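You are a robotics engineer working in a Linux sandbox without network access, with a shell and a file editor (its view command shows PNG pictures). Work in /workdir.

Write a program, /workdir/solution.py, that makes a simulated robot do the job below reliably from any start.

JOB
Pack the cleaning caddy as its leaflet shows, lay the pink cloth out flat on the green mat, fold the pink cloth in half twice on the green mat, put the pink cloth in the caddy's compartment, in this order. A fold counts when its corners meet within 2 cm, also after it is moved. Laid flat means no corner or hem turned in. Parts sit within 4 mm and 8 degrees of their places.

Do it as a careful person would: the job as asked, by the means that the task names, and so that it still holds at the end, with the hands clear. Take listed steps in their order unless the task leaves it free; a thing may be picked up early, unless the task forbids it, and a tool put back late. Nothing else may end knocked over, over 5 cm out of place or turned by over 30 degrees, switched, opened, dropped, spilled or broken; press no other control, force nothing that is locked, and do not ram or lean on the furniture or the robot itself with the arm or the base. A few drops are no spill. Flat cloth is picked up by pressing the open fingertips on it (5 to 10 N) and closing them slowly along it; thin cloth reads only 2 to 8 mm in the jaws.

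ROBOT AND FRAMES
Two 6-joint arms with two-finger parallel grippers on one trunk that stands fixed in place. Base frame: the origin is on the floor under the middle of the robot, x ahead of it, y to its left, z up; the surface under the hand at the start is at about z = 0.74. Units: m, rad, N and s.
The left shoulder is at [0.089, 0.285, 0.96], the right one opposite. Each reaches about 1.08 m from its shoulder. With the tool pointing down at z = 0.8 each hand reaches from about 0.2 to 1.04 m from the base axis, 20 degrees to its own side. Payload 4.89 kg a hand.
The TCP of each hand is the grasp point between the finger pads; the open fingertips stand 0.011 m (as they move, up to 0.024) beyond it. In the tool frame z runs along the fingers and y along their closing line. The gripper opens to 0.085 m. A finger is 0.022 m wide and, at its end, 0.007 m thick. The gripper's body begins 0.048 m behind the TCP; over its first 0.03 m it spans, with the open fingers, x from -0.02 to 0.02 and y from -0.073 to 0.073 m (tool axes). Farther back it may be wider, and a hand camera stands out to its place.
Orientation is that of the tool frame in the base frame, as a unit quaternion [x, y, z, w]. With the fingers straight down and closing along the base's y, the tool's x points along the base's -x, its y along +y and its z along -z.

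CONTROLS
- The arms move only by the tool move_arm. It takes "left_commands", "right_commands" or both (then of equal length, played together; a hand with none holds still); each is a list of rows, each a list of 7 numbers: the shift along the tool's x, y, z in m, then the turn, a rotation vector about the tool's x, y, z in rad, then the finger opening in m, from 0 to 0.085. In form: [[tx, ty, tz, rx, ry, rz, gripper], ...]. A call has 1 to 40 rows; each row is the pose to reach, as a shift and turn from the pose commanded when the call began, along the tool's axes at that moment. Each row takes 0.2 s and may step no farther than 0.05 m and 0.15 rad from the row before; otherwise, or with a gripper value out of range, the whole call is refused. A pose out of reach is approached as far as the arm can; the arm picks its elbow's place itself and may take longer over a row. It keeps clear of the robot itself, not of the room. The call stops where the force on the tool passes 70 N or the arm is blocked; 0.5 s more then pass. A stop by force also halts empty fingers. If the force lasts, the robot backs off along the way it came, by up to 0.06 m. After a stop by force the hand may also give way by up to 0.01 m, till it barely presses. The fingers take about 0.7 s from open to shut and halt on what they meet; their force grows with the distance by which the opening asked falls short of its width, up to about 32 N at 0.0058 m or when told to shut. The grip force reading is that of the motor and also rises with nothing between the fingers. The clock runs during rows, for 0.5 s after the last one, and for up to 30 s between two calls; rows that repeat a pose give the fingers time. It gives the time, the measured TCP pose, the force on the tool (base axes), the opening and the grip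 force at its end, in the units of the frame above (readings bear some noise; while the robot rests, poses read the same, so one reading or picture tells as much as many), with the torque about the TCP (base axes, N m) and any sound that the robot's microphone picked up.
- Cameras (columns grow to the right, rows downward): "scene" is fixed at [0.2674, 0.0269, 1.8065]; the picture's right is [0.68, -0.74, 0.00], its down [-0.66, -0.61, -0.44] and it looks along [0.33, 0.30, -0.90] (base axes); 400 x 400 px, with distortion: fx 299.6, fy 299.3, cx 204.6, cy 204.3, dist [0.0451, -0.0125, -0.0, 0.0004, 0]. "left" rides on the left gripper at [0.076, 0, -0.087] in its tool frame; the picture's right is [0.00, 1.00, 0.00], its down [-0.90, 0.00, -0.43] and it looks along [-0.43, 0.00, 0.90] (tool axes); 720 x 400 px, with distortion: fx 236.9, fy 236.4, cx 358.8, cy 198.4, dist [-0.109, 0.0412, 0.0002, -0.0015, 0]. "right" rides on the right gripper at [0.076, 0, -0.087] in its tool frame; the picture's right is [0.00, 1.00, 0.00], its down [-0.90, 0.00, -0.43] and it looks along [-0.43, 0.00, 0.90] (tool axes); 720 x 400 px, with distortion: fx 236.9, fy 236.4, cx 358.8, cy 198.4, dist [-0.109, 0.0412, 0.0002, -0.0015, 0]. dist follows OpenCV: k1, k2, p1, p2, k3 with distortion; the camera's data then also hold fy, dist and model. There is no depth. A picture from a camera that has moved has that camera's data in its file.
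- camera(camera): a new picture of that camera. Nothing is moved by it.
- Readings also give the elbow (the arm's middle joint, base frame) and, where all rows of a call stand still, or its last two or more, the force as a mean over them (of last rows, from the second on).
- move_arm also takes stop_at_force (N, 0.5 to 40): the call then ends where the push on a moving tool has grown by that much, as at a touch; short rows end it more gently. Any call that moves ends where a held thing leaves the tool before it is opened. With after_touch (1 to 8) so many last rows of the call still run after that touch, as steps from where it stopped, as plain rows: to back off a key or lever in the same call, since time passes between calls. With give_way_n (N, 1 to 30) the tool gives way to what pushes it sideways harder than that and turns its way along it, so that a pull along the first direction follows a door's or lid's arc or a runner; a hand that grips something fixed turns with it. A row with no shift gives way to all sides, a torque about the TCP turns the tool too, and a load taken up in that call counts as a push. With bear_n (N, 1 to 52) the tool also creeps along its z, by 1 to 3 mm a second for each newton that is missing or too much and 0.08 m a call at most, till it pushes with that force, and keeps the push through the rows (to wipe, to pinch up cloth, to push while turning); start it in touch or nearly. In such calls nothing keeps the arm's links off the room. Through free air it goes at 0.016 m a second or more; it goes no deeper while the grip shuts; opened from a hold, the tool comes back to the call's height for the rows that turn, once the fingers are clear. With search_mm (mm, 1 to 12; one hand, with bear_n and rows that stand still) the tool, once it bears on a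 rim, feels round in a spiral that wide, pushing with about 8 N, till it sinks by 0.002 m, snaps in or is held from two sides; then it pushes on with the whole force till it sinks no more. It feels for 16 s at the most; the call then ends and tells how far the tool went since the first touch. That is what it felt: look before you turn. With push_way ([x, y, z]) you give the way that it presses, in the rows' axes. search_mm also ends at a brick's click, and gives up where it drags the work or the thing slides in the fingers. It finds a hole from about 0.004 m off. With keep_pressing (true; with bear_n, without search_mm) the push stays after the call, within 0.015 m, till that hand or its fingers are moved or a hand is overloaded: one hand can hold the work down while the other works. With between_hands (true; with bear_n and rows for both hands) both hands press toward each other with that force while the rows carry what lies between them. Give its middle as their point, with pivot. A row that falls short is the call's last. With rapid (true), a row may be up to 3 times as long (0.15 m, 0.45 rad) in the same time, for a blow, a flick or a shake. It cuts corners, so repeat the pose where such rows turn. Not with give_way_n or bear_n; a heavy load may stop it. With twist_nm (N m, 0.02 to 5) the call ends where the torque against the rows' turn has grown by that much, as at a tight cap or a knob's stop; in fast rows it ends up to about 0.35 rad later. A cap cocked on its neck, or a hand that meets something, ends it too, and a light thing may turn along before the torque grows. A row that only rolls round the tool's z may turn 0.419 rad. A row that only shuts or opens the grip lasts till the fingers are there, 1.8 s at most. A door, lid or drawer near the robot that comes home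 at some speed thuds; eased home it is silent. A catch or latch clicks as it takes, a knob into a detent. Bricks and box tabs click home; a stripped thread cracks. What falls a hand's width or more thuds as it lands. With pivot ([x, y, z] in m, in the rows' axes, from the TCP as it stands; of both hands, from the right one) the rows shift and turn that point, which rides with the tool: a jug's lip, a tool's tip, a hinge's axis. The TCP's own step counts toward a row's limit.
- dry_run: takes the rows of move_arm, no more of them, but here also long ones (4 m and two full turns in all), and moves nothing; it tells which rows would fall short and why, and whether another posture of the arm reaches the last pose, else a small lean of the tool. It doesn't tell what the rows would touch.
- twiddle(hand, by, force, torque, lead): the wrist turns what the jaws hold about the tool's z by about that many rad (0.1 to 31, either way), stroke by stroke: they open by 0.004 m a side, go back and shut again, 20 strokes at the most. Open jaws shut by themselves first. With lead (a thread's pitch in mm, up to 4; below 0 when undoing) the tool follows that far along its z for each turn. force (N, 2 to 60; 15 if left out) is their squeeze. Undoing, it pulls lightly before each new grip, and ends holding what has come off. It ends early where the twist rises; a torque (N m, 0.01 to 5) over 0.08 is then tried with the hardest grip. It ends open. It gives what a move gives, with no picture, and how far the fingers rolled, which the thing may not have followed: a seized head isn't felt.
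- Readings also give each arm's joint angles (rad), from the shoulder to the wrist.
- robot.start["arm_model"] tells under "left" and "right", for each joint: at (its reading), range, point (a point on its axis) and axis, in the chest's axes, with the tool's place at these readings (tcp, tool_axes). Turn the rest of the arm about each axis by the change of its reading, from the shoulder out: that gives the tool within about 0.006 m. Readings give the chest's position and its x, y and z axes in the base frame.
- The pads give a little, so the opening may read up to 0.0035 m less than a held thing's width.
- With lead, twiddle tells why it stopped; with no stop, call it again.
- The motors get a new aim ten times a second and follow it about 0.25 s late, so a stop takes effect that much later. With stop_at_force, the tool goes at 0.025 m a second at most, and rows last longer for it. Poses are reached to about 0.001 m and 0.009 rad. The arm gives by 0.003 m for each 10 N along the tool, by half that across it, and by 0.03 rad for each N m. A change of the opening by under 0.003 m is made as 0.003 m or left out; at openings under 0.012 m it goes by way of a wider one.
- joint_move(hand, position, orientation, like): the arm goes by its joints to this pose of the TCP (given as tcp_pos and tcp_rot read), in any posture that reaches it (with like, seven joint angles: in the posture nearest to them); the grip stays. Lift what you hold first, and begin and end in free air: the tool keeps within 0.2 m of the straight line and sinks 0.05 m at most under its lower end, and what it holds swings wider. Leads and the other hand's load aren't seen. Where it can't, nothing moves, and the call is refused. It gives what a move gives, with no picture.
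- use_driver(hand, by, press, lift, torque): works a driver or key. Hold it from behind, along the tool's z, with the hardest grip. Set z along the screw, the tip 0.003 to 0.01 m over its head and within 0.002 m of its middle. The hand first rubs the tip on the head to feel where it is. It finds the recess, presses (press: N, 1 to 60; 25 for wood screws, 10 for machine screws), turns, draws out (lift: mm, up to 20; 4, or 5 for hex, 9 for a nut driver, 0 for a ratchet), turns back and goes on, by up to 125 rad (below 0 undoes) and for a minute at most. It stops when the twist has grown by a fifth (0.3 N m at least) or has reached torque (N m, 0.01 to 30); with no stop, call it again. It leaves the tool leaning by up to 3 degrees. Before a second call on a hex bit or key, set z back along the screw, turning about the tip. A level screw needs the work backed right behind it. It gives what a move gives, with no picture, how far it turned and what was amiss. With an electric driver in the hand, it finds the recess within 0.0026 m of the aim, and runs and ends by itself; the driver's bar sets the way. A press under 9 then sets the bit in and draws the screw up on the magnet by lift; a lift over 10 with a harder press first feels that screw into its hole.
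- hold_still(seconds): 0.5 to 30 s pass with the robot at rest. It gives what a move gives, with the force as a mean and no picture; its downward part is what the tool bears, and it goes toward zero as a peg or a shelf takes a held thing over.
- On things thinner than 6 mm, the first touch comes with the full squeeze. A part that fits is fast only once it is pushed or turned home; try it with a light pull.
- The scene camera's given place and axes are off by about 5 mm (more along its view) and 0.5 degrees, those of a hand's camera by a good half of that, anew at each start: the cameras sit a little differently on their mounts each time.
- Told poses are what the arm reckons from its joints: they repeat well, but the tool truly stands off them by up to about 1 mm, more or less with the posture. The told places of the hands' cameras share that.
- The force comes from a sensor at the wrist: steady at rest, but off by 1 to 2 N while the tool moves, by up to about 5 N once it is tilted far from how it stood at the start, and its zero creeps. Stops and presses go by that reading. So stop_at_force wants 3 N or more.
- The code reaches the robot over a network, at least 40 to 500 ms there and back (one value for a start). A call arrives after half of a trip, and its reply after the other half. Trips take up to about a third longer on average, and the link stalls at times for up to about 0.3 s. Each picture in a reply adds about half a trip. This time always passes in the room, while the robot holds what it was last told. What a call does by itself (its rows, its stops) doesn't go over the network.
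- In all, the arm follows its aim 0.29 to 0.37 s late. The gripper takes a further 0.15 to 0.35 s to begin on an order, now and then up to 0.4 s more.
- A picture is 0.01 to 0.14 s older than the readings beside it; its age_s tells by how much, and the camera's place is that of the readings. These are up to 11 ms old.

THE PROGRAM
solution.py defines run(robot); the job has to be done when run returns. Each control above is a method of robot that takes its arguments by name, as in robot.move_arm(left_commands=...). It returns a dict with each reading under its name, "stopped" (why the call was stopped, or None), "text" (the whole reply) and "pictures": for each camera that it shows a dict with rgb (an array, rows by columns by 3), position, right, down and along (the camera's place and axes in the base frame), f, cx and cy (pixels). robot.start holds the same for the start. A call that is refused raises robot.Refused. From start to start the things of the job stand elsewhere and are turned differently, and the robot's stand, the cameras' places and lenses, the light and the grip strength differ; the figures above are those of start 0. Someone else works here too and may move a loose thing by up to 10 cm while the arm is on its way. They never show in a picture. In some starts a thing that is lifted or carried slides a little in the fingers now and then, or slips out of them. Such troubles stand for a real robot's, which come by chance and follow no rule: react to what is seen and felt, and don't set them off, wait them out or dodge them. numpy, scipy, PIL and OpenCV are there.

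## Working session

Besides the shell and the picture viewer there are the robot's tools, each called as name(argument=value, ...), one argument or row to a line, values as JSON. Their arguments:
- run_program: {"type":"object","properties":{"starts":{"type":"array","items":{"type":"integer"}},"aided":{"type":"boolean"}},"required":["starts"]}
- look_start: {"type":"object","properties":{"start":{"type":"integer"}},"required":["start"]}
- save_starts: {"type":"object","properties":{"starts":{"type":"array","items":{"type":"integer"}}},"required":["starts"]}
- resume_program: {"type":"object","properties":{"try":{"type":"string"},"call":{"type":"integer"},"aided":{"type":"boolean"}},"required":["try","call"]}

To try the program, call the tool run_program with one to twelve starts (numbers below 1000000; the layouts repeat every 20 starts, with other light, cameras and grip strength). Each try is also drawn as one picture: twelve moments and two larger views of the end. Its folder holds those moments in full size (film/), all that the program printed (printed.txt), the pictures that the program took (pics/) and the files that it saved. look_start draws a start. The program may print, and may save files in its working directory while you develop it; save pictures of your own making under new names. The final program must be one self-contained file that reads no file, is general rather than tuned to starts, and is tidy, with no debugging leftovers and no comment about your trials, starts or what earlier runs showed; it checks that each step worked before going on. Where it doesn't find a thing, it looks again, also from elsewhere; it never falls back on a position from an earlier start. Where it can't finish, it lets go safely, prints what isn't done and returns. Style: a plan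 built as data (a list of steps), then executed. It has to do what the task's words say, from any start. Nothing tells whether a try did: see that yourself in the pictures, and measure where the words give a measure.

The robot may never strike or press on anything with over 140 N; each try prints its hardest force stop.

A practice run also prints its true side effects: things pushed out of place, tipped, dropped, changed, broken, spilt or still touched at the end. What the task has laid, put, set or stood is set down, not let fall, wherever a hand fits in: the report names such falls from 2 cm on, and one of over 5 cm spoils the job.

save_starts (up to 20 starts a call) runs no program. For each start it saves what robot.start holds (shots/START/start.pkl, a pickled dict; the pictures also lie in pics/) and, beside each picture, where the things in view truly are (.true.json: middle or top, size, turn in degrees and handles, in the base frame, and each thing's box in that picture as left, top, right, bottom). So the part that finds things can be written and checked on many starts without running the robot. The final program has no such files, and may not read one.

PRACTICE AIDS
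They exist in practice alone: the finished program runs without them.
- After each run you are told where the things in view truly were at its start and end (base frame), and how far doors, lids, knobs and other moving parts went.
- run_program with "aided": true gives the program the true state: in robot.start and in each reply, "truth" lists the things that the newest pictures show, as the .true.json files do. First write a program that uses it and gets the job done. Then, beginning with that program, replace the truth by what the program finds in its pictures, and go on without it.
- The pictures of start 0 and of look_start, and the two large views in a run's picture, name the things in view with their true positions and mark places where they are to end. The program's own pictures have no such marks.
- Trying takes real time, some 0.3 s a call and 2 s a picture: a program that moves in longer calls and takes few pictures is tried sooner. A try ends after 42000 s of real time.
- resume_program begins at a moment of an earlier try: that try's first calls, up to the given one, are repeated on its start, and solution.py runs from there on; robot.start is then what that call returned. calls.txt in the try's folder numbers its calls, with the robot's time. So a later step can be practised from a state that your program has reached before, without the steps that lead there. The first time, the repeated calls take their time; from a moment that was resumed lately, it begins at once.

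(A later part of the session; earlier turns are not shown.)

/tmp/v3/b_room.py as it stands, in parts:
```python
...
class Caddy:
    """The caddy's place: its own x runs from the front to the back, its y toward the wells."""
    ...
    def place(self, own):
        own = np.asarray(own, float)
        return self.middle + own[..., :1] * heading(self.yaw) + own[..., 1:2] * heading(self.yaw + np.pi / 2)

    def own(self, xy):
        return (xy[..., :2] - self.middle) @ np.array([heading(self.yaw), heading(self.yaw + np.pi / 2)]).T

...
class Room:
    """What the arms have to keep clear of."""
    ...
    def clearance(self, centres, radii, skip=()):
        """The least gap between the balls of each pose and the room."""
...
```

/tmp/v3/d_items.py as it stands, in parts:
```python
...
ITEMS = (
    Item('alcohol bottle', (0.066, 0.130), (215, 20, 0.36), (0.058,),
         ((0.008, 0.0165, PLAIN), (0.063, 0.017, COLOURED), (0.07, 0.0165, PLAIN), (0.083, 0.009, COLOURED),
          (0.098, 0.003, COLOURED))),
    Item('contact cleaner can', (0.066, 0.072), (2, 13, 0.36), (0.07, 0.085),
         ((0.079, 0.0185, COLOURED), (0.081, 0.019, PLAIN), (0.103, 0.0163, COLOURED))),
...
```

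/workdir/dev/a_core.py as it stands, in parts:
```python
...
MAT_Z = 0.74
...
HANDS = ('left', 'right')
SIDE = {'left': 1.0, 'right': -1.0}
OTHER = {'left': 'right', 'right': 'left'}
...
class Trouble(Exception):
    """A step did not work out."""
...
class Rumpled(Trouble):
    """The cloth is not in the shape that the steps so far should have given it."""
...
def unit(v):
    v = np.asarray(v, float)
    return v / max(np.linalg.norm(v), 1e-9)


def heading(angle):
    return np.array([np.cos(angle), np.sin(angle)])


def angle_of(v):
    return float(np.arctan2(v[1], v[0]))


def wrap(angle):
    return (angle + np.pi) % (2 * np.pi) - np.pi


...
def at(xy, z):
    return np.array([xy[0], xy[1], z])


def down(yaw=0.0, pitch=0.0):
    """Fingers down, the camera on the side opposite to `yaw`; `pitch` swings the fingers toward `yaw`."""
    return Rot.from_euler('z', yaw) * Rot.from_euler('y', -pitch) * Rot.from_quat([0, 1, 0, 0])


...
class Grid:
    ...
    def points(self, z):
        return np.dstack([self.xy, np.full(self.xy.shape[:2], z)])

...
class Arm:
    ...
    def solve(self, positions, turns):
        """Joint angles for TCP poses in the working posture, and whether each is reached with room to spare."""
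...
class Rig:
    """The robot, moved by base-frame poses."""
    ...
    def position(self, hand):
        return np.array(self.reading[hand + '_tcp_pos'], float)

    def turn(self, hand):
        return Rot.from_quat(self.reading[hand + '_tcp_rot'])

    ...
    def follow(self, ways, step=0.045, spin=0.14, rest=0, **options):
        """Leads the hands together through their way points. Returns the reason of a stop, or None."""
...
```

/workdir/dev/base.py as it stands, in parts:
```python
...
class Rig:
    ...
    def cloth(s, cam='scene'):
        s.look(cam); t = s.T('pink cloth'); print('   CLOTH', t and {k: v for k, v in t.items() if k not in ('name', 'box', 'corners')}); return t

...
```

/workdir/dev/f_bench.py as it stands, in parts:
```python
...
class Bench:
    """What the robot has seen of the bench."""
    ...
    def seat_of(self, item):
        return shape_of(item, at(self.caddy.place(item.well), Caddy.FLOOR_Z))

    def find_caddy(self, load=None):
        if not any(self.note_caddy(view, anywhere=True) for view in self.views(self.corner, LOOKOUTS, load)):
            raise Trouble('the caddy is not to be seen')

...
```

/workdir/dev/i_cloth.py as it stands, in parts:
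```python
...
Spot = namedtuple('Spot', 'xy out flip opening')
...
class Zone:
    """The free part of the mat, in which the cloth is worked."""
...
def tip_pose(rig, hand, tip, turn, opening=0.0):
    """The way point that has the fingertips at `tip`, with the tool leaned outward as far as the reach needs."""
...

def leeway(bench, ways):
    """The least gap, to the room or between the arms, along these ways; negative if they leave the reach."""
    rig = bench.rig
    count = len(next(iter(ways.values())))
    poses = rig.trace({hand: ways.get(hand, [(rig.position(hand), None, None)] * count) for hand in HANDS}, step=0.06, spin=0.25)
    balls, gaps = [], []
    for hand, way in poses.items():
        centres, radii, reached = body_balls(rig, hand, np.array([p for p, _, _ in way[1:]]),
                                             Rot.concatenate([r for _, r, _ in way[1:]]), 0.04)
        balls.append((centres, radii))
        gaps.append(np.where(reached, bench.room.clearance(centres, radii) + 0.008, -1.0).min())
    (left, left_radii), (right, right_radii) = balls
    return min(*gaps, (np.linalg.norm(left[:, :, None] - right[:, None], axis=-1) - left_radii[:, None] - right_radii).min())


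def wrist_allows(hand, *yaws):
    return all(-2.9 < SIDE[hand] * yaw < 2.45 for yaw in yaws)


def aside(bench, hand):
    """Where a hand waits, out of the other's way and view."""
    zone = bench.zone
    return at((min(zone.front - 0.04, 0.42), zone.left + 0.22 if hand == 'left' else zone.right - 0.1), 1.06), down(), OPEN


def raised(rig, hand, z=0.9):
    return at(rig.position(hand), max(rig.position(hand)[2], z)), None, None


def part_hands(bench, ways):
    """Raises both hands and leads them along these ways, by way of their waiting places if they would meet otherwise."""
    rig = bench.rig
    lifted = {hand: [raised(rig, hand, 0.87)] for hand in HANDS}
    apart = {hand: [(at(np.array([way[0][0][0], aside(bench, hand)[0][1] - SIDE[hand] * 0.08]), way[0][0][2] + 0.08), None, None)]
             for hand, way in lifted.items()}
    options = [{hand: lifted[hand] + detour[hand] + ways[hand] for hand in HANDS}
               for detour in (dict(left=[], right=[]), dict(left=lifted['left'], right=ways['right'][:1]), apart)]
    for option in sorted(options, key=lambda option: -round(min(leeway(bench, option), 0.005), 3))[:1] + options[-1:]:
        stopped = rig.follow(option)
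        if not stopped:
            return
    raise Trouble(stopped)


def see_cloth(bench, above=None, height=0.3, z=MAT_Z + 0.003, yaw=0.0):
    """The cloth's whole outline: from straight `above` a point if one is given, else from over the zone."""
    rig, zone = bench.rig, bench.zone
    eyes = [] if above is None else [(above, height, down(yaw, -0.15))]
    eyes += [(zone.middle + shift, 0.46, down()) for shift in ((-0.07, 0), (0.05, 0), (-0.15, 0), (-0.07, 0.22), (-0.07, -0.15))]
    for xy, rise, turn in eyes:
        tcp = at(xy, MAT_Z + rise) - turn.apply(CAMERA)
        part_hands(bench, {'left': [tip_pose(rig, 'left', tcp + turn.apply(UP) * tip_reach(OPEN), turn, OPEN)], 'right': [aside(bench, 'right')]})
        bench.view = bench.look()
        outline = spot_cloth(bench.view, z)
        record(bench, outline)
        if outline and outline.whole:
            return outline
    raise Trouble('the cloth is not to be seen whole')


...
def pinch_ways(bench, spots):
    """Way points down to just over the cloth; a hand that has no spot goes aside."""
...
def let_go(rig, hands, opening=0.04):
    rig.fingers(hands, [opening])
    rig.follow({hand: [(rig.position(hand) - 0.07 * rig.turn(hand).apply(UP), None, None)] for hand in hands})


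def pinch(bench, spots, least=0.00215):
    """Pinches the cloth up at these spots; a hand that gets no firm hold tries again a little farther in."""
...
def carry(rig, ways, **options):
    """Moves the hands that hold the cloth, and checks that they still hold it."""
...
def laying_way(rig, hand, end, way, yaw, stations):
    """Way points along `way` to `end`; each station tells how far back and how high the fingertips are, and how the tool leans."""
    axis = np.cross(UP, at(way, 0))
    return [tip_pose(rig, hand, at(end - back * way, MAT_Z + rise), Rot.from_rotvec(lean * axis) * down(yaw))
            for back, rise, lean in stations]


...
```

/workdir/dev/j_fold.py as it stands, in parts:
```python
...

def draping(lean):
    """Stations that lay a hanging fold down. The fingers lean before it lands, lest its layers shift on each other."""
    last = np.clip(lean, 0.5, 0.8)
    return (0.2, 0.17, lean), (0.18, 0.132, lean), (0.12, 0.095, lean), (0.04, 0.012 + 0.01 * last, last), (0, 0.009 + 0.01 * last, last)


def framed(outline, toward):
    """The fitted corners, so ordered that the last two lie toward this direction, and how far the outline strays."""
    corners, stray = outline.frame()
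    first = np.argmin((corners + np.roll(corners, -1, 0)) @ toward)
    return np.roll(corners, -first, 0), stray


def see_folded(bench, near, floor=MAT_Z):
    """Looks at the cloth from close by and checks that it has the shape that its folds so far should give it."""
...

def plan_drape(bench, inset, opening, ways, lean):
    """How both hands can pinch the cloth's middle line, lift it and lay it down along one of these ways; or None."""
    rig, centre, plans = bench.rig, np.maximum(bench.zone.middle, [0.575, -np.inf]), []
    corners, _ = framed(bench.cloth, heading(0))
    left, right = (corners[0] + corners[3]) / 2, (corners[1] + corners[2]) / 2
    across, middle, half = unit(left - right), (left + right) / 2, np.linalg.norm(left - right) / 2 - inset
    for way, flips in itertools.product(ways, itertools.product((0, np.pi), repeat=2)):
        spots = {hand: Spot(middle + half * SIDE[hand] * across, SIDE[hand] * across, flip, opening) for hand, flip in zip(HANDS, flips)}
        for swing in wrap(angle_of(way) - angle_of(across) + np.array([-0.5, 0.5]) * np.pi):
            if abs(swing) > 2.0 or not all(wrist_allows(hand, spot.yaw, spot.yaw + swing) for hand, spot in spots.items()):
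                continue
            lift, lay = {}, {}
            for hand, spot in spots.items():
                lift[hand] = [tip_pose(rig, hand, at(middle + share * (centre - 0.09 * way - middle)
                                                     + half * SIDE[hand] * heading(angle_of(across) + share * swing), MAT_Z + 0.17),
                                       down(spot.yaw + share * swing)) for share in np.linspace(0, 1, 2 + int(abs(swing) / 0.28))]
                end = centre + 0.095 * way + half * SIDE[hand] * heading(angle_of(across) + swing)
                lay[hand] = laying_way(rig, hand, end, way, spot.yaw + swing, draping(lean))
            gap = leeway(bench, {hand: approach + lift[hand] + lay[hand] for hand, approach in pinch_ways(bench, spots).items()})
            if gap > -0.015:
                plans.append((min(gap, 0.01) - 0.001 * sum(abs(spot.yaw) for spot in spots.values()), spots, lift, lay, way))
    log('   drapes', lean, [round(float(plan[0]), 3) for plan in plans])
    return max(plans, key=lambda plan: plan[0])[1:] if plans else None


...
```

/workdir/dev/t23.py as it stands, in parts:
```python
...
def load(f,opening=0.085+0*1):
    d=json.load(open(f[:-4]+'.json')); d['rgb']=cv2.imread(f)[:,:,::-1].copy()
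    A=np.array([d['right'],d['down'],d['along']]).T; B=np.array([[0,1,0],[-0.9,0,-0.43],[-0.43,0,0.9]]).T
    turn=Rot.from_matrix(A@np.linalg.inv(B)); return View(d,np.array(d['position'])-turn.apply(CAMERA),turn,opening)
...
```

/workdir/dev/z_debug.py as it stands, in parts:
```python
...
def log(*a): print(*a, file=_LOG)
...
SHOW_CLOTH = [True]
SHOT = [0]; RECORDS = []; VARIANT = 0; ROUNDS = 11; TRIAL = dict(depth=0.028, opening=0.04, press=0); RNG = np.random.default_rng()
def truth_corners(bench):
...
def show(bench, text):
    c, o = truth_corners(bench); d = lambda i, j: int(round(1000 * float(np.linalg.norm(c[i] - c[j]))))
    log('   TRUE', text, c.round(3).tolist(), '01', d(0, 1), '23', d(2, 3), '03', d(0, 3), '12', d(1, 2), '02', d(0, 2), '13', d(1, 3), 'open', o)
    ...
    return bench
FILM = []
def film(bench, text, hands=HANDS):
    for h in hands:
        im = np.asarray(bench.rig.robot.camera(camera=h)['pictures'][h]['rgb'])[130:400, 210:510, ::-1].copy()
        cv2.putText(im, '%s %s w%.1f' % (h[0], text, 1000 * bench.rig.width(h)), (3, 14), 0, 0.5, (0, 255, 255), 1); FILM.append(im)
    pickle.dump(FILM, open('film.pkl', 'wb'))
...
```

resume_program(
  try="024_start19",
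  call=61,
  aided=true,
)

```text
start 19: the program crashed; ended at 223 s after 21 calls; force stops 1, the hardest at 80 N; side effects: none; picture: runs/033_start19/film.png
truly, at the start (base frame, m): alcohol bottle middle [0.504, 0.42, 0.789], turned -70.0 degrees; contact cleaner can middle [0.488, 0.181, 0.792], turned -43.0 degrees; swab tube middle [0.46, 0.535, 0.785], turned 162.0 degrees; flux pen middle [0.483, 0.339, 0.799], turned -90.0 degrees; grease pot middle [0.463, 0.277, 0.765], turned -107.0 degrees; solder tube middle [0.44, 0.449, 0.783], turned -91.0 degrees; pink cloth middle [0.655, -0.044, 0.758], its own corners [[0.617, -0.074, 0.741], [0.6, 0.005, 0.75], [0.568, -0.04, 0.752], [0.794, -0.105, 0.753]], 25% lying open; green mat top [0.748, -0.062, 0.74], turned 90.0 degrees; caddy's compartment top [0.66, 0.323, 0.745], turned 90.0 degrees; direction contact pad middle [0.473, -0.3, 0.75], turned -90.0 degrees; cleaning caddy middle [0.66, 0.385, 0.755], turned -90.0 degrees; menu key middle [0.723, -0.265, 0.747], turned -90.0 degrees; direction key middle [0.663, -0.315, 0.747], turned -90.0 degrees; front shell middle [0.563, -0.365, 0.752], turned -90.0 degrees; menu key middle [0.723, -0.315, 0.747], turned -90.0 degrees; button contact pad middle [0.473, -0.375, 0.75], turned -90.0 degrees
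truly, at the end (base frame, m): alcohol bottle middle [0.504, 0.42, 0.789], turned -70.0 degrees; contact cleaner can middle [0.488, 0.181, 0.792], turned -43.0 degrees; swab tube middle [0.46, 0.535, 0.785], turned 162.0 degrees; flux pen middle [0.483, 0.339, 0.799], turned -90.0 degrees; grease pot middle [0.463, 0.277, 0.765], turned -107.0 degrees; solder tube middle [0.44, 0.449, 0.783], turned -91.0 degrees; pink cloth middle [0.578, -0.054, 0.745], its own corners [[0.707, 0.007, 0.743], [0.712, 0.006, 0.746], [0.459, 0.02, 0.747], [0.437, 0.003, 0.742]], 44% lying open; green mat top [0.748, -0.062, 0.74], turned 90.0 degrees; caddy's compartment top [0.66, 0.323, 0.745], turned 90.0 degrees; direction contact pad middle [0.473, -0.3, 0.75], turned -90.0 degrees; menu key middle [0.723, -0.265, 0.747], turned -90.0 degrees; direction key middle [0.663, -0.315, 0.747], turned -90.0 degrees; front shell middle [0.563, -0.365, 0.752], turned -90.0 degrees; menu key middle [0.723, -0.315, 0.747], turned -90.0 degrees; button contact pad middle [0.473, -0.375, 0.75], turned -90.0 degrees; leaflet middle [0.886, 0.23, 0.873], turned -91.0 degrees
Traceback (most recent call last):
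  File "solution.py", line 1804, in run
    for last in RNG.permutation([0.0065, 0.008, 0.0095])[:2]: trial(bench, 0.045, last)
                                                              ~~~~~^^^^^^^^^^^^^^^^^^^^
  File "solution.py", line 1800, in trial
    smooth(bench, [(ends, (0.3 - np.ptp(c[:, 0])) / 2 + 0.005)])
    ~~~~~~^^^^^^^^^^^^^^^^^^^^^^^^^^^^^^^^^^^^^^^^^^^^^^^^^^^^^^
  File "solution.py", line 1394, in smooth
    part_hands(bench, pinch_ways(bench, spots))
    ~~~~~~~~~~^^^^^^^^^^^^^^^^^^^^^^^^^^^^^^^^^
  File "solution.py", line 1147, in part_hands
    raise Trouble(stopped)
<run_path>.Trouble: stopped in row 6 (left hand): the force on the tool passed its limit at 80 N (the readings are from after the stop) (hand on the other arm); the commanded pose is now the measured one
```

resume_program(
  try="024_start19",
  call=61,
  aided=true,
)

```text
start 19: the program crashed; ended at 226 s after 22 calls; force stops 2, the hardest at 85 N; side effects: none; picture: runs/034_start19/film.png
truly, at the start (base frame, m): alcohol bottle middle [0.504, 0.42, 0.789], turned -70.0 degrees; contact cleaner can middle [0.488, 0.181, 0.792], turned -43.0 degrees; swab tube middle [0.46, 0.535, 0.785], turned 162.0 degrees; flux pen middle [0.483, 0.339, 0.799], turned -90.0 degrees; grease pot middle [0.463, 0.277, 0.765], turned -107.0 degrees; solder tube middle [0.44, 0.449, 0.783], turned -91.0 degrees; pink cloth middle [0.655, -0.044, 0.758], its own corners [[0.617, -0.074, 0.741], [0.6, 0.005, 0.75], [0.568, -0.04, 0.752], [0.794, -0.105, 0.753]], 25% lying open; green mat top [0.748, -0.062, 0.74], turned 90.0 degrees; caddy's compartment top [0.66, 0.323, 0.745], turned 90.0 degrees; direction contact pad middle [0.473, -0.3, 0.75],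 turned -90.0 degrees; cleaning caddy middle [0.66, 0.385, 0.755], turned -90.0 degrees; menu key middle [0.723, -0.265, 0.747], turned -90.0 degrees; direction key middle [0.663, -0.315, 0.747], turned -90.0 degrees; front shell middle [0.563, -0.365, 0.752], turned -90.0 degrees; menu key middle [0.723, -0.315, 0.747], turned -90.0 degrees; button contact pad middle [0.473, -0.375, 0.75], turned -90.0 degrees
truly, at the end (base frame, m): alcohol bottle middle [0.504, 0.42, 0.789], turned -70.0 degrees; contact cleaner can middle [0.488, 0.181, 0.792], turned -43.0 degrees; swab tube middle [0.46, 0.535, 0.785], turned 162.0 degrees; flux pen middle [0.483, 0.339, 0.799], turned -90.0 degrees; grease pot middle [0.463, 0.277, 0.765], turned -107.0 degrees; solder tube middle [0.44, 0.449, 0.783], turned -91.0 degrees; pink cloth middle [0.582, -0.054, 0.745], its own corners [[0.69, 0.028, 0.743], [0.666, 0.042, 0.743], [0.482, 0.024, 0.744], [0.439, -0.012, 0.742]], 43% lying open; green mat top [0.748, -0.062, 0.74], turned 90.0 degrees; caddy's compartment top [0.66, 0.323, 0.745], turned 90.0 degrees; direction contact pad middle [0.473, -0.3, 0.75], turned -90.0 degrees; menu key middle [0.723, -0.265, 0.747], turned -90.0 degrees; front shell middle [0.563, -0.365, 0.752], turned -90.0 degrees; button contact pad middle [0.473, -0.375, 0.75], turned -90.0 degrees; leaflet middle [0.886, 0.23, 0.873], turned -91.0 degrees; menu contact pad middle [0.473, -0.445, 0.75], turned -90.0 degrees; cleaning caddy middle [0.66, 0.385, 0.755], turned -90.0 degrees
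Traceback (most recent call last):
  File "solution.py", line 1804, in run
    for last in RNG.permutation([0.0065, 0.008, 0.0095])[:2]: trial(bench, 0.045, last)
                                                              ~~~~~^^^^^^^^^^^^^^^^^^^^
  File "solution.py", line 1800, in trial
    smooth(bench, [(ends, (0.3 - np.ptp(c[:, 0])) / 2 + 0.005)])
    ~~~~~~^^^^^^^^^^^^^^^^^^^^^^^^^^^^^^^^^^^^^^^^^^^^^^^^^^^^^^
  File "solution.py", line 1394, in smooth
    part_hands(bench, pinch_ways(bench, spots))
    ~~~~~~~~~~^^^^^^^^^^^^^^^^^^^^^^^^^^^^^^^^^
  File "solution.py", line 1147, in part_hands
    raise Trouble(stopped)
<run_path>.Trouble: stopped in row 5 (left hand): the force on the tool passed its limit at 70 N (the readings are from after the stop) (hand on the other arm); the commanded pose is now the measured one
```

```bash
cd /workdir; for d in runs/03[34]_start19; do echo "# $d"; grep -v ' pic ' $d/log.txt | sed -E 's/ F\[[^]]*\]//g; s/ M\[[^]]*\]//g; s/([lr])\[[^,]*, [^,]*, ([^]]*)\]/\1 \2/g; s/TRUE ([a-z 0-9]+) \[\[.*\]\]/\1/' | cut -c1-120 | grep -vE '^#.*w0.0(30|45|60|85|29|44|59)'; done
```

```text
# runs/033_start19
   seen 1 01 8 23 9 03 295 12 295 02 287 13 303 open 0.51
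== trial 0.045 0.0095 21:19:42
#5 t=186.8 l 0.7669 w0.0083 r 0.7735 w0.0090 bear_n=7  (121s)
   GRIP [2.4, 0.1]
   pinched 01 8 23 15 03 259 12 252 02 245 13 266 open 0.48
#6 t=188.7 l 0.8323 w0.0099 r 0.8406 w0.0090 STOP stopped in row 5 (left hand): the held thing left the tool; the comman
   GRIP [0.1, 0.0]
   up 01 6 23 19 03 275 12 263 02 258 13 280 open 0.49
#9 t=190.6 l 0.7732 w0.0099 r 0.7809 w0.0090  (7s)
   stroked 01 8 23 15 03 298 12 293 02 287 13 304 open 0.51
== trial 0.045 0.008 21:23:14
#14 t=210.9 l 0.7669 w0.0083 r 0.766 w0.0077 bear_n=7  (31s)
   GRIP [1.5, 3.0]
   pinched 01 7 23 28 03 274 12 257 02 251 13 280 open 0.47
#15 t=212.9 l 0.8336 w0.0080 r 0.8322 w0.0064  (19s)
   GRIP [0.0, 0.3]
   up 01 6 23 29 03 255 12 238 02 233 13 260 open 0.41
#18 t=214.8 l 0.7744 w0.0080 r 0.7725 w0.0064  (16s)
   TEXT left hand out of reach, approached as far as the arm can: row 16 (row 16: the arm would meet the other arm; shor
# runs/034_start19
   seen 1 01 8 23 9 03 295 12 295 02 287 13 303 open 0.51
== trial 0.045 0.0065 21:26:04
#5 t=187.2 l 0.7667 w0.0058 r 0.7735 w0.0067 bear_n=7  (108s)
   GRIP [4.2, 0.2]
   pinched 01 8 23 20 03 262 12 251 02 244 13 269 open 0.48
#6 t=189.2 l 0.8322 w0.0035 r 0.8404 w0.0067  (21s)
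   GRIP [0.9, 0.0]
   up 01 34 23 57 03 270 12 187 02 218 13 240 open 0.46
#9 t=191.1 l 0.7734 w0.0035 r 0.7814 w0.0067  (16s)
   stroked 01 27 23 54 03 296 12 228 02 250 13 276 open 0.46
== trial 0.045 0.008 21:30:06
#15 t=215.0 l 0.7667 w0.0083 r 0.7663 w0.0090 bear_n=7  (47s)
   GRIP [1.9, 1.5]
   pinched 01 24 23 54 03 276 12 213 02 233 13 257 open 0.46
#16 t=217.1 l 0.8334 w0.0077 r 0.8325 w0.0080  (22s)
   GRIP [0.0, 0.2]
   up 01 26 23 57 03 246 12 178 02 200 13 227 open 0.42
#19 t=219.0 l 0.7738 w0.0077 r 0.7727 w0.0077  (9s)
   TEXT right hand out of reach, approached as far as the arm can: row 12 (row 12: the arm would meet the other arm; sho
#21 t=223.9 l 0.8661 w0.0314 r 0.8664 w0.0589  (18s)
```

```bash
cd /workdir; mkdir -p dev/v5; cp dev/[a-k]_*.py dev/z_debug.py dev/v5/; grep -E '^zone' runs/032_start3*/log.txt | cut -c1-200 | sed -E 's/np.float64//g; s/([0-9]\.[0-9]{3})[0-9]+/\1/g'; sed -n '/^#17[01] /,+2p' runs/032_start301/log.txt | cut -c1-200; grep -E '^17[012] ' runs/032_start301/calls.txt; ls runs/032_start301; python3 - <<'E'
import json,glob
for s in range(20):
    f=glob.glob('/workdir/shots/%d/**/*scene*.true.json'%s,recursive=True)
    if not f: continue
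    t=json.load(open(f[0])); t=t if isinstance(t,list) else t.get('things',t)
    d={x['name']:x for x in t}
    g=lambda n:(d[n].get('middle') or d[n].get('top'))[:2] if n in d else None
    print(s,g('green mat'),g('cleaning caddy'),d.get('cleaning caddy',{}).get('turn'),g('leaflet'))
E
```

```text
runs/032_start300/log.txt:zone {'front': (0.459), 'back': (0.836), 'right': (-0.209), 'left': (0.270), 'middle': array
runs/032_start301/log.txt:zone {'front': (0.455), 'back': (0.865), 'right': (-0.208), 'left': (0.269), 'mid
runs/032_start303/log.txt:zone {'front': (0.405), 'back': (0.816), 'right': (-0.257), 'left': (0.220), 'middle': array
runs/032_start304/log.txt:zone {'front': (0.455), 'back': (0.865), 'right': (-0.156), 'left': (0.331), 'mid
runs/032_start306/log.txt:zone {'front': (0.553), 'back': (0.964), 'right': (-0.159), 'left': (0.318), 'middle': array([0.
runs/032_start308/log.txt:zone {'front': (0.508), 'back': (0.873), 'right': (-0.158), 'left': (0.317), 'middle': array(
runs/032_start310/log.txt:zone {'front': (0.354), 'back': (0.764), 'right': (-0.259), 'left': (0.218), 'middle': array([ 0.534     , 
#170 t=401.3 l[0.6428, 0.0299, 1.1103] F[0.0, 0.4, -0.2] w0.0852 r[0.4157, -0.3083, 1.0582] F[-0.6, 0.3, -0.3] w0.0848  (16s)
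#171 pic left
   TRUE seen 8 [[0.821, -0.122, 0.741], [0.828, 0.173, 0.748], [0.533, 0.187, 0.741], [0.524, -0.107, 0.741]] 01 295 23 294 03 297 12 295 02 422 13 413 open 0.99
170 401.3 s move_arm
171 401.6 s camera
172 408.1 s move_arm
calls.txt
cloth.pkl
film
film.pkl
film.png
log.txt
pics
printed.txt
snap_01.jpg
snap_02.jpg
snap_03.jpg
snap_04.jpg
snap_05.jpg
snap_06.jpg
snap_07.jpg
snap_08.jpg
snap_09.jpg
snap_10.jpg
snap_11.jpg
snap_12.jpg
snap_13.jpg
snap_14.jpg
snap_15.jpg
snap_16.jpg
snap_17.jpg
snap_18.jpg
snap_19.jpg
snap_20.jpg
snap_21.jpg
snap_22.jpg
solution.pyTraceback (most recent call last):
  File "<stdin>", line 8, in <module>
  File "<stdin>", line 7, in <lambda>
TypeError: 'NoneType' object is not subscriptable
```

```bash
cd /workdir; python3 - <<'E'
import json,glob
for s in range(20):
    f=glob.glob('/workdir/shots/%d/**/*scene*.true.json'%s,recursive=True)
    if not f: continue
    t=json.load(open(f[0])); t=t if isinstance(t,list) else t.get('things',t)
    d={x['name']:x for x in t}
    if s==0: print(d['cleaning caddy'])
    g=lambda n:{k:v for k,v in d[n].items() if k not in('name','box','size')} if n in d else None
    print(s,*[list(g(n).values())[:2] if g(n) else None for n in ('green mat','cleaning caddy','leaflet')])
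E
cat dev/t26.py dev/off.py
```

```text
{'name': 'cleaning caddy', 'centre': [0.71, 0.435, 0.755], 'size': [0.33, 0.206, 0.03], 'yaw': -90.0, 'tilt': 0, 'foot_top_z': [0.74, 0.77], 'box': [158, 145, 253, 229]}
0 None [[0.71, 0.435, 0.755], -90.0] None
1 [[0.798, -0.012, 0.74], 90.0] [[0.71, 0.435, 0.755], -90.0] None
2 [[0.798, -0.012, 0.74], 90.0] [[0.71, 0.435, 0.755], -90.0] None
3 [[0.748, -0.062, 0.74], 90.0] [[0.66, 0.385, 0.755], -90.0] None
4 [[0.798, 0.038, 0.74], 90.0] [[0.71, 0.485, 0.755], -90.0] None
5 [[0.898, 0.088, 0.74], 90.0] None None
6 [[0.898, 0.038, 0.74], 90.0] [[0.81, 0.485, 0.755], -90.0] None
7 [[0.848, 0.038, 0.74], 90.0] [[0.76, 0.485, 0.755], -90.0] None
8 [[0.848, 0.038, 0.74], 90.0] [[0.76, 0.485, 0.755], -90.0] None
9 None [[0.66, 0.535, 0.755], -90.0] None
10 [[0.698, -0.062, 0.74], 90.0] [[0.61, 0.385, 0.755], -90.0] None
11 [[0.798, -0.062, 0.74], 90.0] [[0.71, 0.385, 0.755], -90.0] None
12 [[0.698, 0.088, 0.74], 90.0] [[0.61, 0.535, 0.755], -90.0] None
13 [[0.748, -0.012, 0.74], 90.0] [[0.66, 0.435, 0.755], -90.0] [[0.913, 0.385, 0.873], -86.0]
14 [[0.698, 0.088, 0.74], 90.0] [[0.61, 0.535, 0.755], -90.0] None
15 [[0.798, -0.062, 0.74], 90.0] [[0.71, 0.385, 0.755], -90.0] None
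16 [[0.848, 0.038, 0.74], 90.0] [[0.76, 0.485, 0.755], -90.0] None
17 [[0.748, -0.012, 0.74], 90.0] [[0.66, 0.435, 0.755], -90.0] None
18 [[0.698, 0.038, 0.74], 90.0] [[0.61, 0.485, 0.755], -90.0] None
19 [[0.748, -0.062, 0.74], 90.0] [[0.66, 0.385, 0.755], -90.0] None
import sys; sys.path.insert(0,'/workdir/dev')
import t15; from t15 import *
t15.log=print
r=pickle.load(open('/workdir/runs/026_start19/cloth.pkl','rb'))[-1]
f=Fake(r['tcp']); f.start['left_tcp_rot']=r['quat']; bench=setup19(f); bench.view=View(r['pic'],r['tcp'],Rot.from_quat(r['quat']),r['width']); bench.cloth=spot_cloth(bench.view)
t15.show=lambda *a:None; t15.note_pinch=lambda *a:None; t15.check_folded=lambda *a:None
class O:
    def frame(s): return np.array([0.565,-0.04])+np.array([[-1,-1],[1,-1],[1,1],[-1,1]])*0.0735,0.0
    line=np.zeros((3,2)); middle=np.zeros(2)
def see(bench,*a):
    part_hands(bench,{'left':[(at(bench.zone.middle,0.92),down(),OPEN)],'right':[aside(bench,'right')]}); return O()
t15.see_cloth=see
fold_again(bench); stow(bench)
import sys,pickle,glob
def use(*names):
    g=sys._getframe(1).f_globals
    for n in names: exec(compile(open(f'/workdir/dev/{n}.py').read(),n,'exec'),g)
def notes(pat='runs/01[78]_start*'):
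    for d in sorted(glob.glob('/workdir/'+pat)):
        N=pickle.load(open(d+'/notes.pkl','rb'))
        if len(N)>3: yield d.split('/')[-1],N
```

```bash
cd /workdir; python3 - <<'E'
import re
p='dev/i_cloth.py'; s=open(p).read()
s=s.replace('''def leeway(bench, ways):
    """The least gap, to the room or between the arms, along these ways; negative if they leave the reach."""''','''def leeway(bench, ways, out_of_reach=-1.0):
    """The least gap, to the room or between the arms, along these ways; negative if they leave the reach."""''')
s=s.replace("step=0.06, spin=0.25)\n    balls","step=0.04, spin=0.2)\n    balls")
s=s.replace("gaps.append(np.where(reached, bench.room.clearance(centres, radii) + 0.008, -1.0).min())","gaps.append(min(bench.room.clearance(centres, radii).min() + 0.008, np.inf if reached.all() else out_of_reach))")
a=s.index('def raised(rig'); b=s.index('def see_cloth')
s=s[:a]+'''def raised(rig, hand, z=0.9):
    """The way point over the hand, drawn in toward the shoulder as far as the reach needs."""
    above = at(rig.position(hand), max(rig.position(hand)[2], z))
    places = above + np.arange(0, 0.1, 0.02)[:, None] * unit(at(rig.arms[hand].points[0] - above, 0))
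    return places[np.argmax(rig.arms[hand].solve(places, rig.turn(hand))[1])], None, None


def part_hands(bench, ways):
    """Raises both hands and leads them along these ways: at once, one after the other, or by way of their waiting places."""
    rig = bench.rig
    up = {hand: raised(rig, hand, 0.87) for hand in HANDS}
    apart = {hand: (up[hand][0] + 0.04 * unit(at(up[hand][0] - up[OTHER[hand]][0], 0)), None, None) for hand in HANDS}
    detours = [dict(left=[], right=[])] + [{first: ways[first][:1], OTHER[first]: [up[OTHER[first]]]} for first in HANDS]
    detours += [{first: [apart[first]] + [aside(bench, first)] * 2, second: [apart[second]] * 2 + [aside(bench, second)]}
                for first, second in OTHER.items()]
    options = []
    for detour in detours:
        option = {hand: [up[hand]] + detour[hand] + ways[hand] for hand in HANDS}
        options.append((leeway(bench, option, 0.0) - 0.001 * len(options), option))
        if options[-1][0] > 0.002:
            break
    log('   part', [round(float(o[0]), 3) for o in options])
    stopped = rig.follow(max(options, key=lambda option: option[0])[1])
    if stopped:
        raise Trouble(stopped)


'''+s[b:]
open(p,'w').write(s)

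p='dev/j_fold.py'; s=open(p).read()
a=s.index('def draping'); b=s.index('def framed')
s=s[:a]+s[b:]
a=s.index('def plan_drape')
s=s[:a]+'''def plan_drape(bench, inset, opening, way, end, stations):
    """How both hands can pinch the cloth's middle line, lift it and lay it down along `way`, with the fold at `end`."""
    rig, plans = bench.rig, []
    corners, _ = framed(bench.cloth, heading(0))
    left, right = (corners[0] + corners[3]) / 2, (corners[1] + corners[2]) / 2
    across, middle, half = unit(left - right), (left + right) / 2, np.linalg.norm(left - right) / 2 - inset
    for flips in itertools.product((0, np.pi), repeat=2):
        spots = {hand: Spot(middle + half * SIDE[hand] * across, SIDE[hand] * across, flip, opening) for hand, flip in zip(HANDS, flips)}
        for swing in wrap(angle_of(way) - angle_of(across) + np.array([-0.5, 0.5]) * np.pi):
            if abs(swing) > 2.0 or not all(wrist_allows(hand, spot.yaw, spot.yaw + swing) for hand, spot in spots.items()):
                continue
            lift, lay = {}, {}
            for hand, spot in spots.items():
                lift[hand] = [tip_pose(rig, hand, at(middle + share * (end - stations[0][0] * way - middle)
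                                                     + half * SIDE[hand] * heading(angle_of(across) + share * swing), MAT_Z + 0.17),
                                       down(spot.yaw + share * swing)) for share in np.linspace(0, 1, 2 + int(abs(swing) / 0.28))]
                lay[hand] = laying_way(rig, hand, end + half * SIDE[hand] * heading(angle_of(across) + swing), way, spot.yaw + swing, stations)
            gap = leeway(bench, {hand: approach + lift[hand] + lay[hand] for hand, approach in pinch_ways(bench, spots).items()})
            if gap > -0.015:
                plans.append((min(gap, 0.01) - 0.001 * sum(abs(spot.yaw) for spot in spots.values()), spots, lift, lay))
    log('   drapes', [round(float(plan[0]), 3) for plan in plans])
    if not plans:
        raise Rumpled('the middle of the cloth is out of reach')
    return max(plans, key=lambda plan: plan[0])[1:]


def drape(bench, inset, opening, way, end, stations):
    """Lifts the cloth by its middle line, so that its halves hang together, and lays them down."""
    rig = bench.rig
    spots, lift, lay = plan_drape(bench, inset, opening, way, end, stations)
    bench.folds += 1
    pinch(bench, spots)
    show(bench, 'pinched')
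    carry(rig, {hand: lift[hand][:1] for hand in HANDS}, step=0.03)
    show(bench, 'lifted')
    carry(rig, {hand: lift[hand][1:] + lay[hand][:1] for hand in HANDS}, step=0.03, rest=4)
    show(bench, 'hang')
    carry(rig, {hand: lay[hand][1:] for hand in HANDS}, step=0.025, rest=1)
    show(bench, 'laid')
    let_go(rig, HANDS, 0.025)
    see_folded(bench, end - 0.065 * way)


def fold_once(bench):
    """Lays the fold on the left."""
    end = np.maximum(bench.zone.middle + [0, 0.075], [0.575, -np.inf])
    drape(bench, 0.018, 0.04, heading(np.pi / 2), end,
          ((0.2, 0.17, 0), (0.18, 0.132, 0), (0.12, 0.095, 0), (0.04, 0.017, 0.5), (0, 0.014, 0.5)))


def fold_again(bench):
    """Draws the hanging halves over the bench's front edge, so that the closed corner comes to lie next to the caddy."""
    end = np.array([bench.zone.front + 0.165, bench.zone.left - 0.115])
    drape(bench, 0.015, 0.045, heading(0), end, ((0.215, 0.17, 0), (0.215, 0.07, 0.7), (0.1, 0.035, 0.7), (0, 0.016, 0.7)))


def stow(bench):
    """Pinches the folded cloth by its closed corner and draws it over the rim into the compartment, corner to corner."""
    rig = bench.rig
    bench.find_caddy()
    see_folded(bench, bench.cloth.middle)
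    caddy, corners = bench.caddy, bench.cloth.corners()
    corner = corners[np.argmax(corners @ heading(np.pi / 4))]
    out = unit(corner - bench.cloth.middle)
    spot = Spot(corner - TRIAL['depth'] * out, out, 0, TRIAL['opening'])
    middle, way = caddy.place(Caddy.COMPARTMENT), heading(caddy.yaw + np.pi / 4)
    gate = caddy.place(Caddy.COMPARTMENT + [-0.065, -0.075])
    stations = ((spot.xy + 0.015 * unit(gate - spot.xy), 0.055, spot.yaw), (gate, 0.06, (angle_of(gate - spot.xy) + spot.yaw) / 2),
                (middle + 0.02 * way, 0.045, angle_of(way)), (middle + 0.085 * way, 0.018, angle_of(way)))
    pinch(bench, {'left': spot})
    show(bench, 'pinched'); film(bench, 'pinched', ['left'])
    for xy, rise, yaw in stations:
        carry(rig, {'left': [tip_pose(rig, 'left', at(xy, MAT_Z + rise), down(yaw))]}, step=0.015)
        show(bench, 'drawn'); film(bench, 'drawn', ['left'])
    let_go(rig, ['left'], 0.03)
    see_folded(bench, middle, Caddy.FLOOR_Z)
    log('   in caddy', np.abs(caddy.own(bench.cloth.line) - Caddy.COMPARTMENT).max(0), bench.cloth.middle - middle)
    if np.abs(caddy.own(bench.cloth.line) - Caddy.COMPARTMENT).max() > Caddy.COMPARTMENT_HALF + 0.003:
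        raise Rumpled('the cloth is not inside the compartment')
'''
open(p,'w').write(s)

p='dev/z_debug.py'; s=open(p).read()
s=s.replace("TRIAL = dict(depth=0.028, opening=0.04, press=0)","TRIAL = dict(depth=0.02, opening=0.05, press=0)")
s=s.replace("FILM = []","""def setup_at(robot, ox, oy, right=-0.208):
    rig = Rig(robot); SHOW_CLOTH[0] = False
    bench = Bench(rig); bench.corner = np.array([0.456 + ox, 0.627 + oy]); bench.room = Room(0.648 + oy, 0.84 + ox); bench.room.things['caddy'] = Caddy((0.71 + ox, 0.435 + oy), 0)
    for item in ITEMS: bench.room.things[item.name] = bench.seat_of(item); bench.packed.add(item.name)
    bench.zone = Zone(0.456 + ox, 0.84 + ox, right + oy, 0.27 + oy)
    return bench
FILM = []""")
s=s.replace("[130:400, 210:510, ::-1]","[100:400, 160:560, ::-1]")
open(p,'w').write(s)
E
cat dev/t15.py
```

```text
import sys,os; sys.path.insert(0,'/workdir/dev'); os.chdir('/tmp')
from off import *
use('a_core','b_room','c_sight','d_items','f_bench','g_pack','h_outline','i_cloth','j_fold','z_debug')
log=lambda *a: print(*a) if any(k in str(a[0]) for k in ('CHOICE','lanes','leeway','no way')) else None
class Fake:
    def __init__(s,tcp):
        s.start={'arm_model':MODEL,'chest position':[0,0,0.96],'chest axes':np.eye(3),'left_tcp_pos':tcp,'left_tcp_rot':[0,1,0,0],'right_tcp_pos':[0.4369,-0.279,1.06],'right_tcp_rot':[0,1,0,0],'left_grip_width':0.085,'right_grip_width':0.085}; s.n=0; s.truth={}
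    def move_arm(s,**kw):
        r=dict(s.start); r['stopped']=None
        for h in HANDS:
            if h+'_commands' in kw:
                rows=np.array(kw[h+'_commands']); assert len(rows)<=40
                if kw.get('stop_at_force')==4: rows=rows[:8]; r['stopped']='force'
                d=np.diff(np.r_[np.zeros((1,3)),rows[:,:3]],axis=0); assert np.linalg.norm(d,axis=1).max()<=(0.15 if kw.get('rapid') else 0.05)
                Rr=Rot.from_quat(r[h+'_tcp_rot']); r[h+'_tcp_pos']=np.array(r[h+'_tcp_pos'])+Rr.apply(rows[-1,:3]); r[h+'_tcp_rot']=(Rr*Rot.from_rotvec(rows[-1,3:6])).as_quat(); r[h+'_grip_width']=max(rows[-1,6],0.0035)
        s.start=r; return r
def setup(r):
    rig=Rig(Fake(r['tcp'])); bench=Bench(rig); z=r['zone']; bench.corner=np.array([z['front'],z['left']+0.357]); bench.room=Room(bench.corner[1]+0.021,z['front']+float(os.environ.get('BACK',0.39))); bench.room.things['caddy']=Caddy((z['front']+0.253,z['left']+0.165),0)
    for item in ITEMS: bench.room.things[item.name]=bench.seat_of(item)
    bench.zone=Zone(z['front'],bench.room.boards_x,z['right'],z['left']); rig.robot.truth={'pink cloth':r['truth']}
    bench.view=View(r['pic'],r['tcp'],Rot.from_quat(r['quat']),r['width']); return bench
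if __name__=='__main__':
  for a in sys.argv[1:]:
    d,ks=a.split(':'); R=pickle.load(open(glob.glob('/workdir/runs/*'+d+'/cloth.pkl')[-1],'rb'))
    for k in ks.split(','):
        r=R[int(k)]; bench=setup(r); o=spot_cloth(bench.view); record(bench,o)
        t=time.time(); routine,plan,held=next_move(bench,o,[],False); print(d,k,'front %.2f'%bench.zone.front,routine.__name__,{h:round(float(b),2) for h,b in held.items()},round(time.time()-t,1),'s')
        try: routine(bench,*plan)
        except Trouble as e: print(e)
```

```bash
cd /workdir; ls; ls dev; wc -l dev/*.py; cat dev/mk.sh
```

```text
__pycache__
dev
my
pics
runs
shots
solution.py
start0
a_core.py
b_room.py
base.py
brief.sh
c_sight.py
camlib.py
d_items.py
e1.py
e2.py
e3.py
e4.py
e5.py
e_common.py
f_bench.py
films.py
g_pack.py
h_outline.py
i_cloth.py
i_cloth_v1.py
i_cloth_v2.py
j_fold.py
k_plan.py
mk.sh
mont.py
notes.py
off.py
r1.py
r2.py
r2b.py
r4.py
r5.py
r6.py
r7.py
r8.py
short.sh
snaps.py
t1.py
t10.py
t11.py
t12.py
t13.py
t14.py
t15.py
t16.py
t17.py
t18.py
t19.py
t2.py
t20.py
t21.py
t22.py
t23.py
t24.py
t25.py
t26.py
t3.py
t4.py
t5.py
t6.py
t7.py
t8.py
t9.py
truth.py
v3
v4
v5
w.sh
z_debug.py
zoom.py
   295 dev/a_core.py
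    97 dev/b_room.py
    62 dev/base.py
   134 dev/c_sight.py
    22 dev/camlib.py
   162 dev/d_items.py
    24 dev/e1.py
    90 dev/e2.py
    25 dev/e3.py
    21 dev/e4.py
    95 dev/e5.py
    72 dev/e_common.py
   125 dev/f_bench.py
     7 dev/films.py
   175 dev/g_pack.py
    87 dev/h_outline.py
   433 dev/i_cloth.py
   292 dev/i_cloth_v1.py
   321 dev/i_cloth_v2.py
   100 dev/j_fold.py
    57 dev/k_plan.py
    14 dev/mont.py
     9 dev/notes.py
     8 dev/off.py
    12 dev/r1.py
    15 dev/r2.py
     9 dev/r2b.py
    10 dev/r4.py
     7 dev/r5.py
    23 dev/r6.py
     8 dev/r7.py
    19 dev/r8.py
     9 dev/snaps.py
    11 dev/t1.py
    40 dev/t10.py
    28 dev/t11.py
    22 dev/t12.py
    13 dev/t13.py
    12 dev/t14.py
    29 dev/t15.py
    20 dev/t16.py
    15 dev/t17.py
    38 dev/t18.py
    14 dev/t19.py
    15 dev/t2.py
    22 dev/t20.py
    18 dev/t21.py
    17 dev/t22.py
    24 dev/t23.py
    18 dev/t24.py
    21 dev/t25.py
    13 dev/t26.py
    17 dev/t3.py
    17 dev/t4.py
    25 dev/t5.py
    12 dev/t6.py
    17 dev/t7.py
    38 dev/t8.py
    29 dev/t9.py
     7 dev/truth.py
   104 dev/z_debug.py
    18 dev/zoom.py
  3513 total
#!/bin/bash
cd /workdir/dev; cat a_core.py b_room.py c_sight.py d_items.py f_bench.py g_pack.py "$@" > ../solution.py; python3 -m pyflakes ../solution.py 2>/dev/null || python3 -m py_compile ../solution.py
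```

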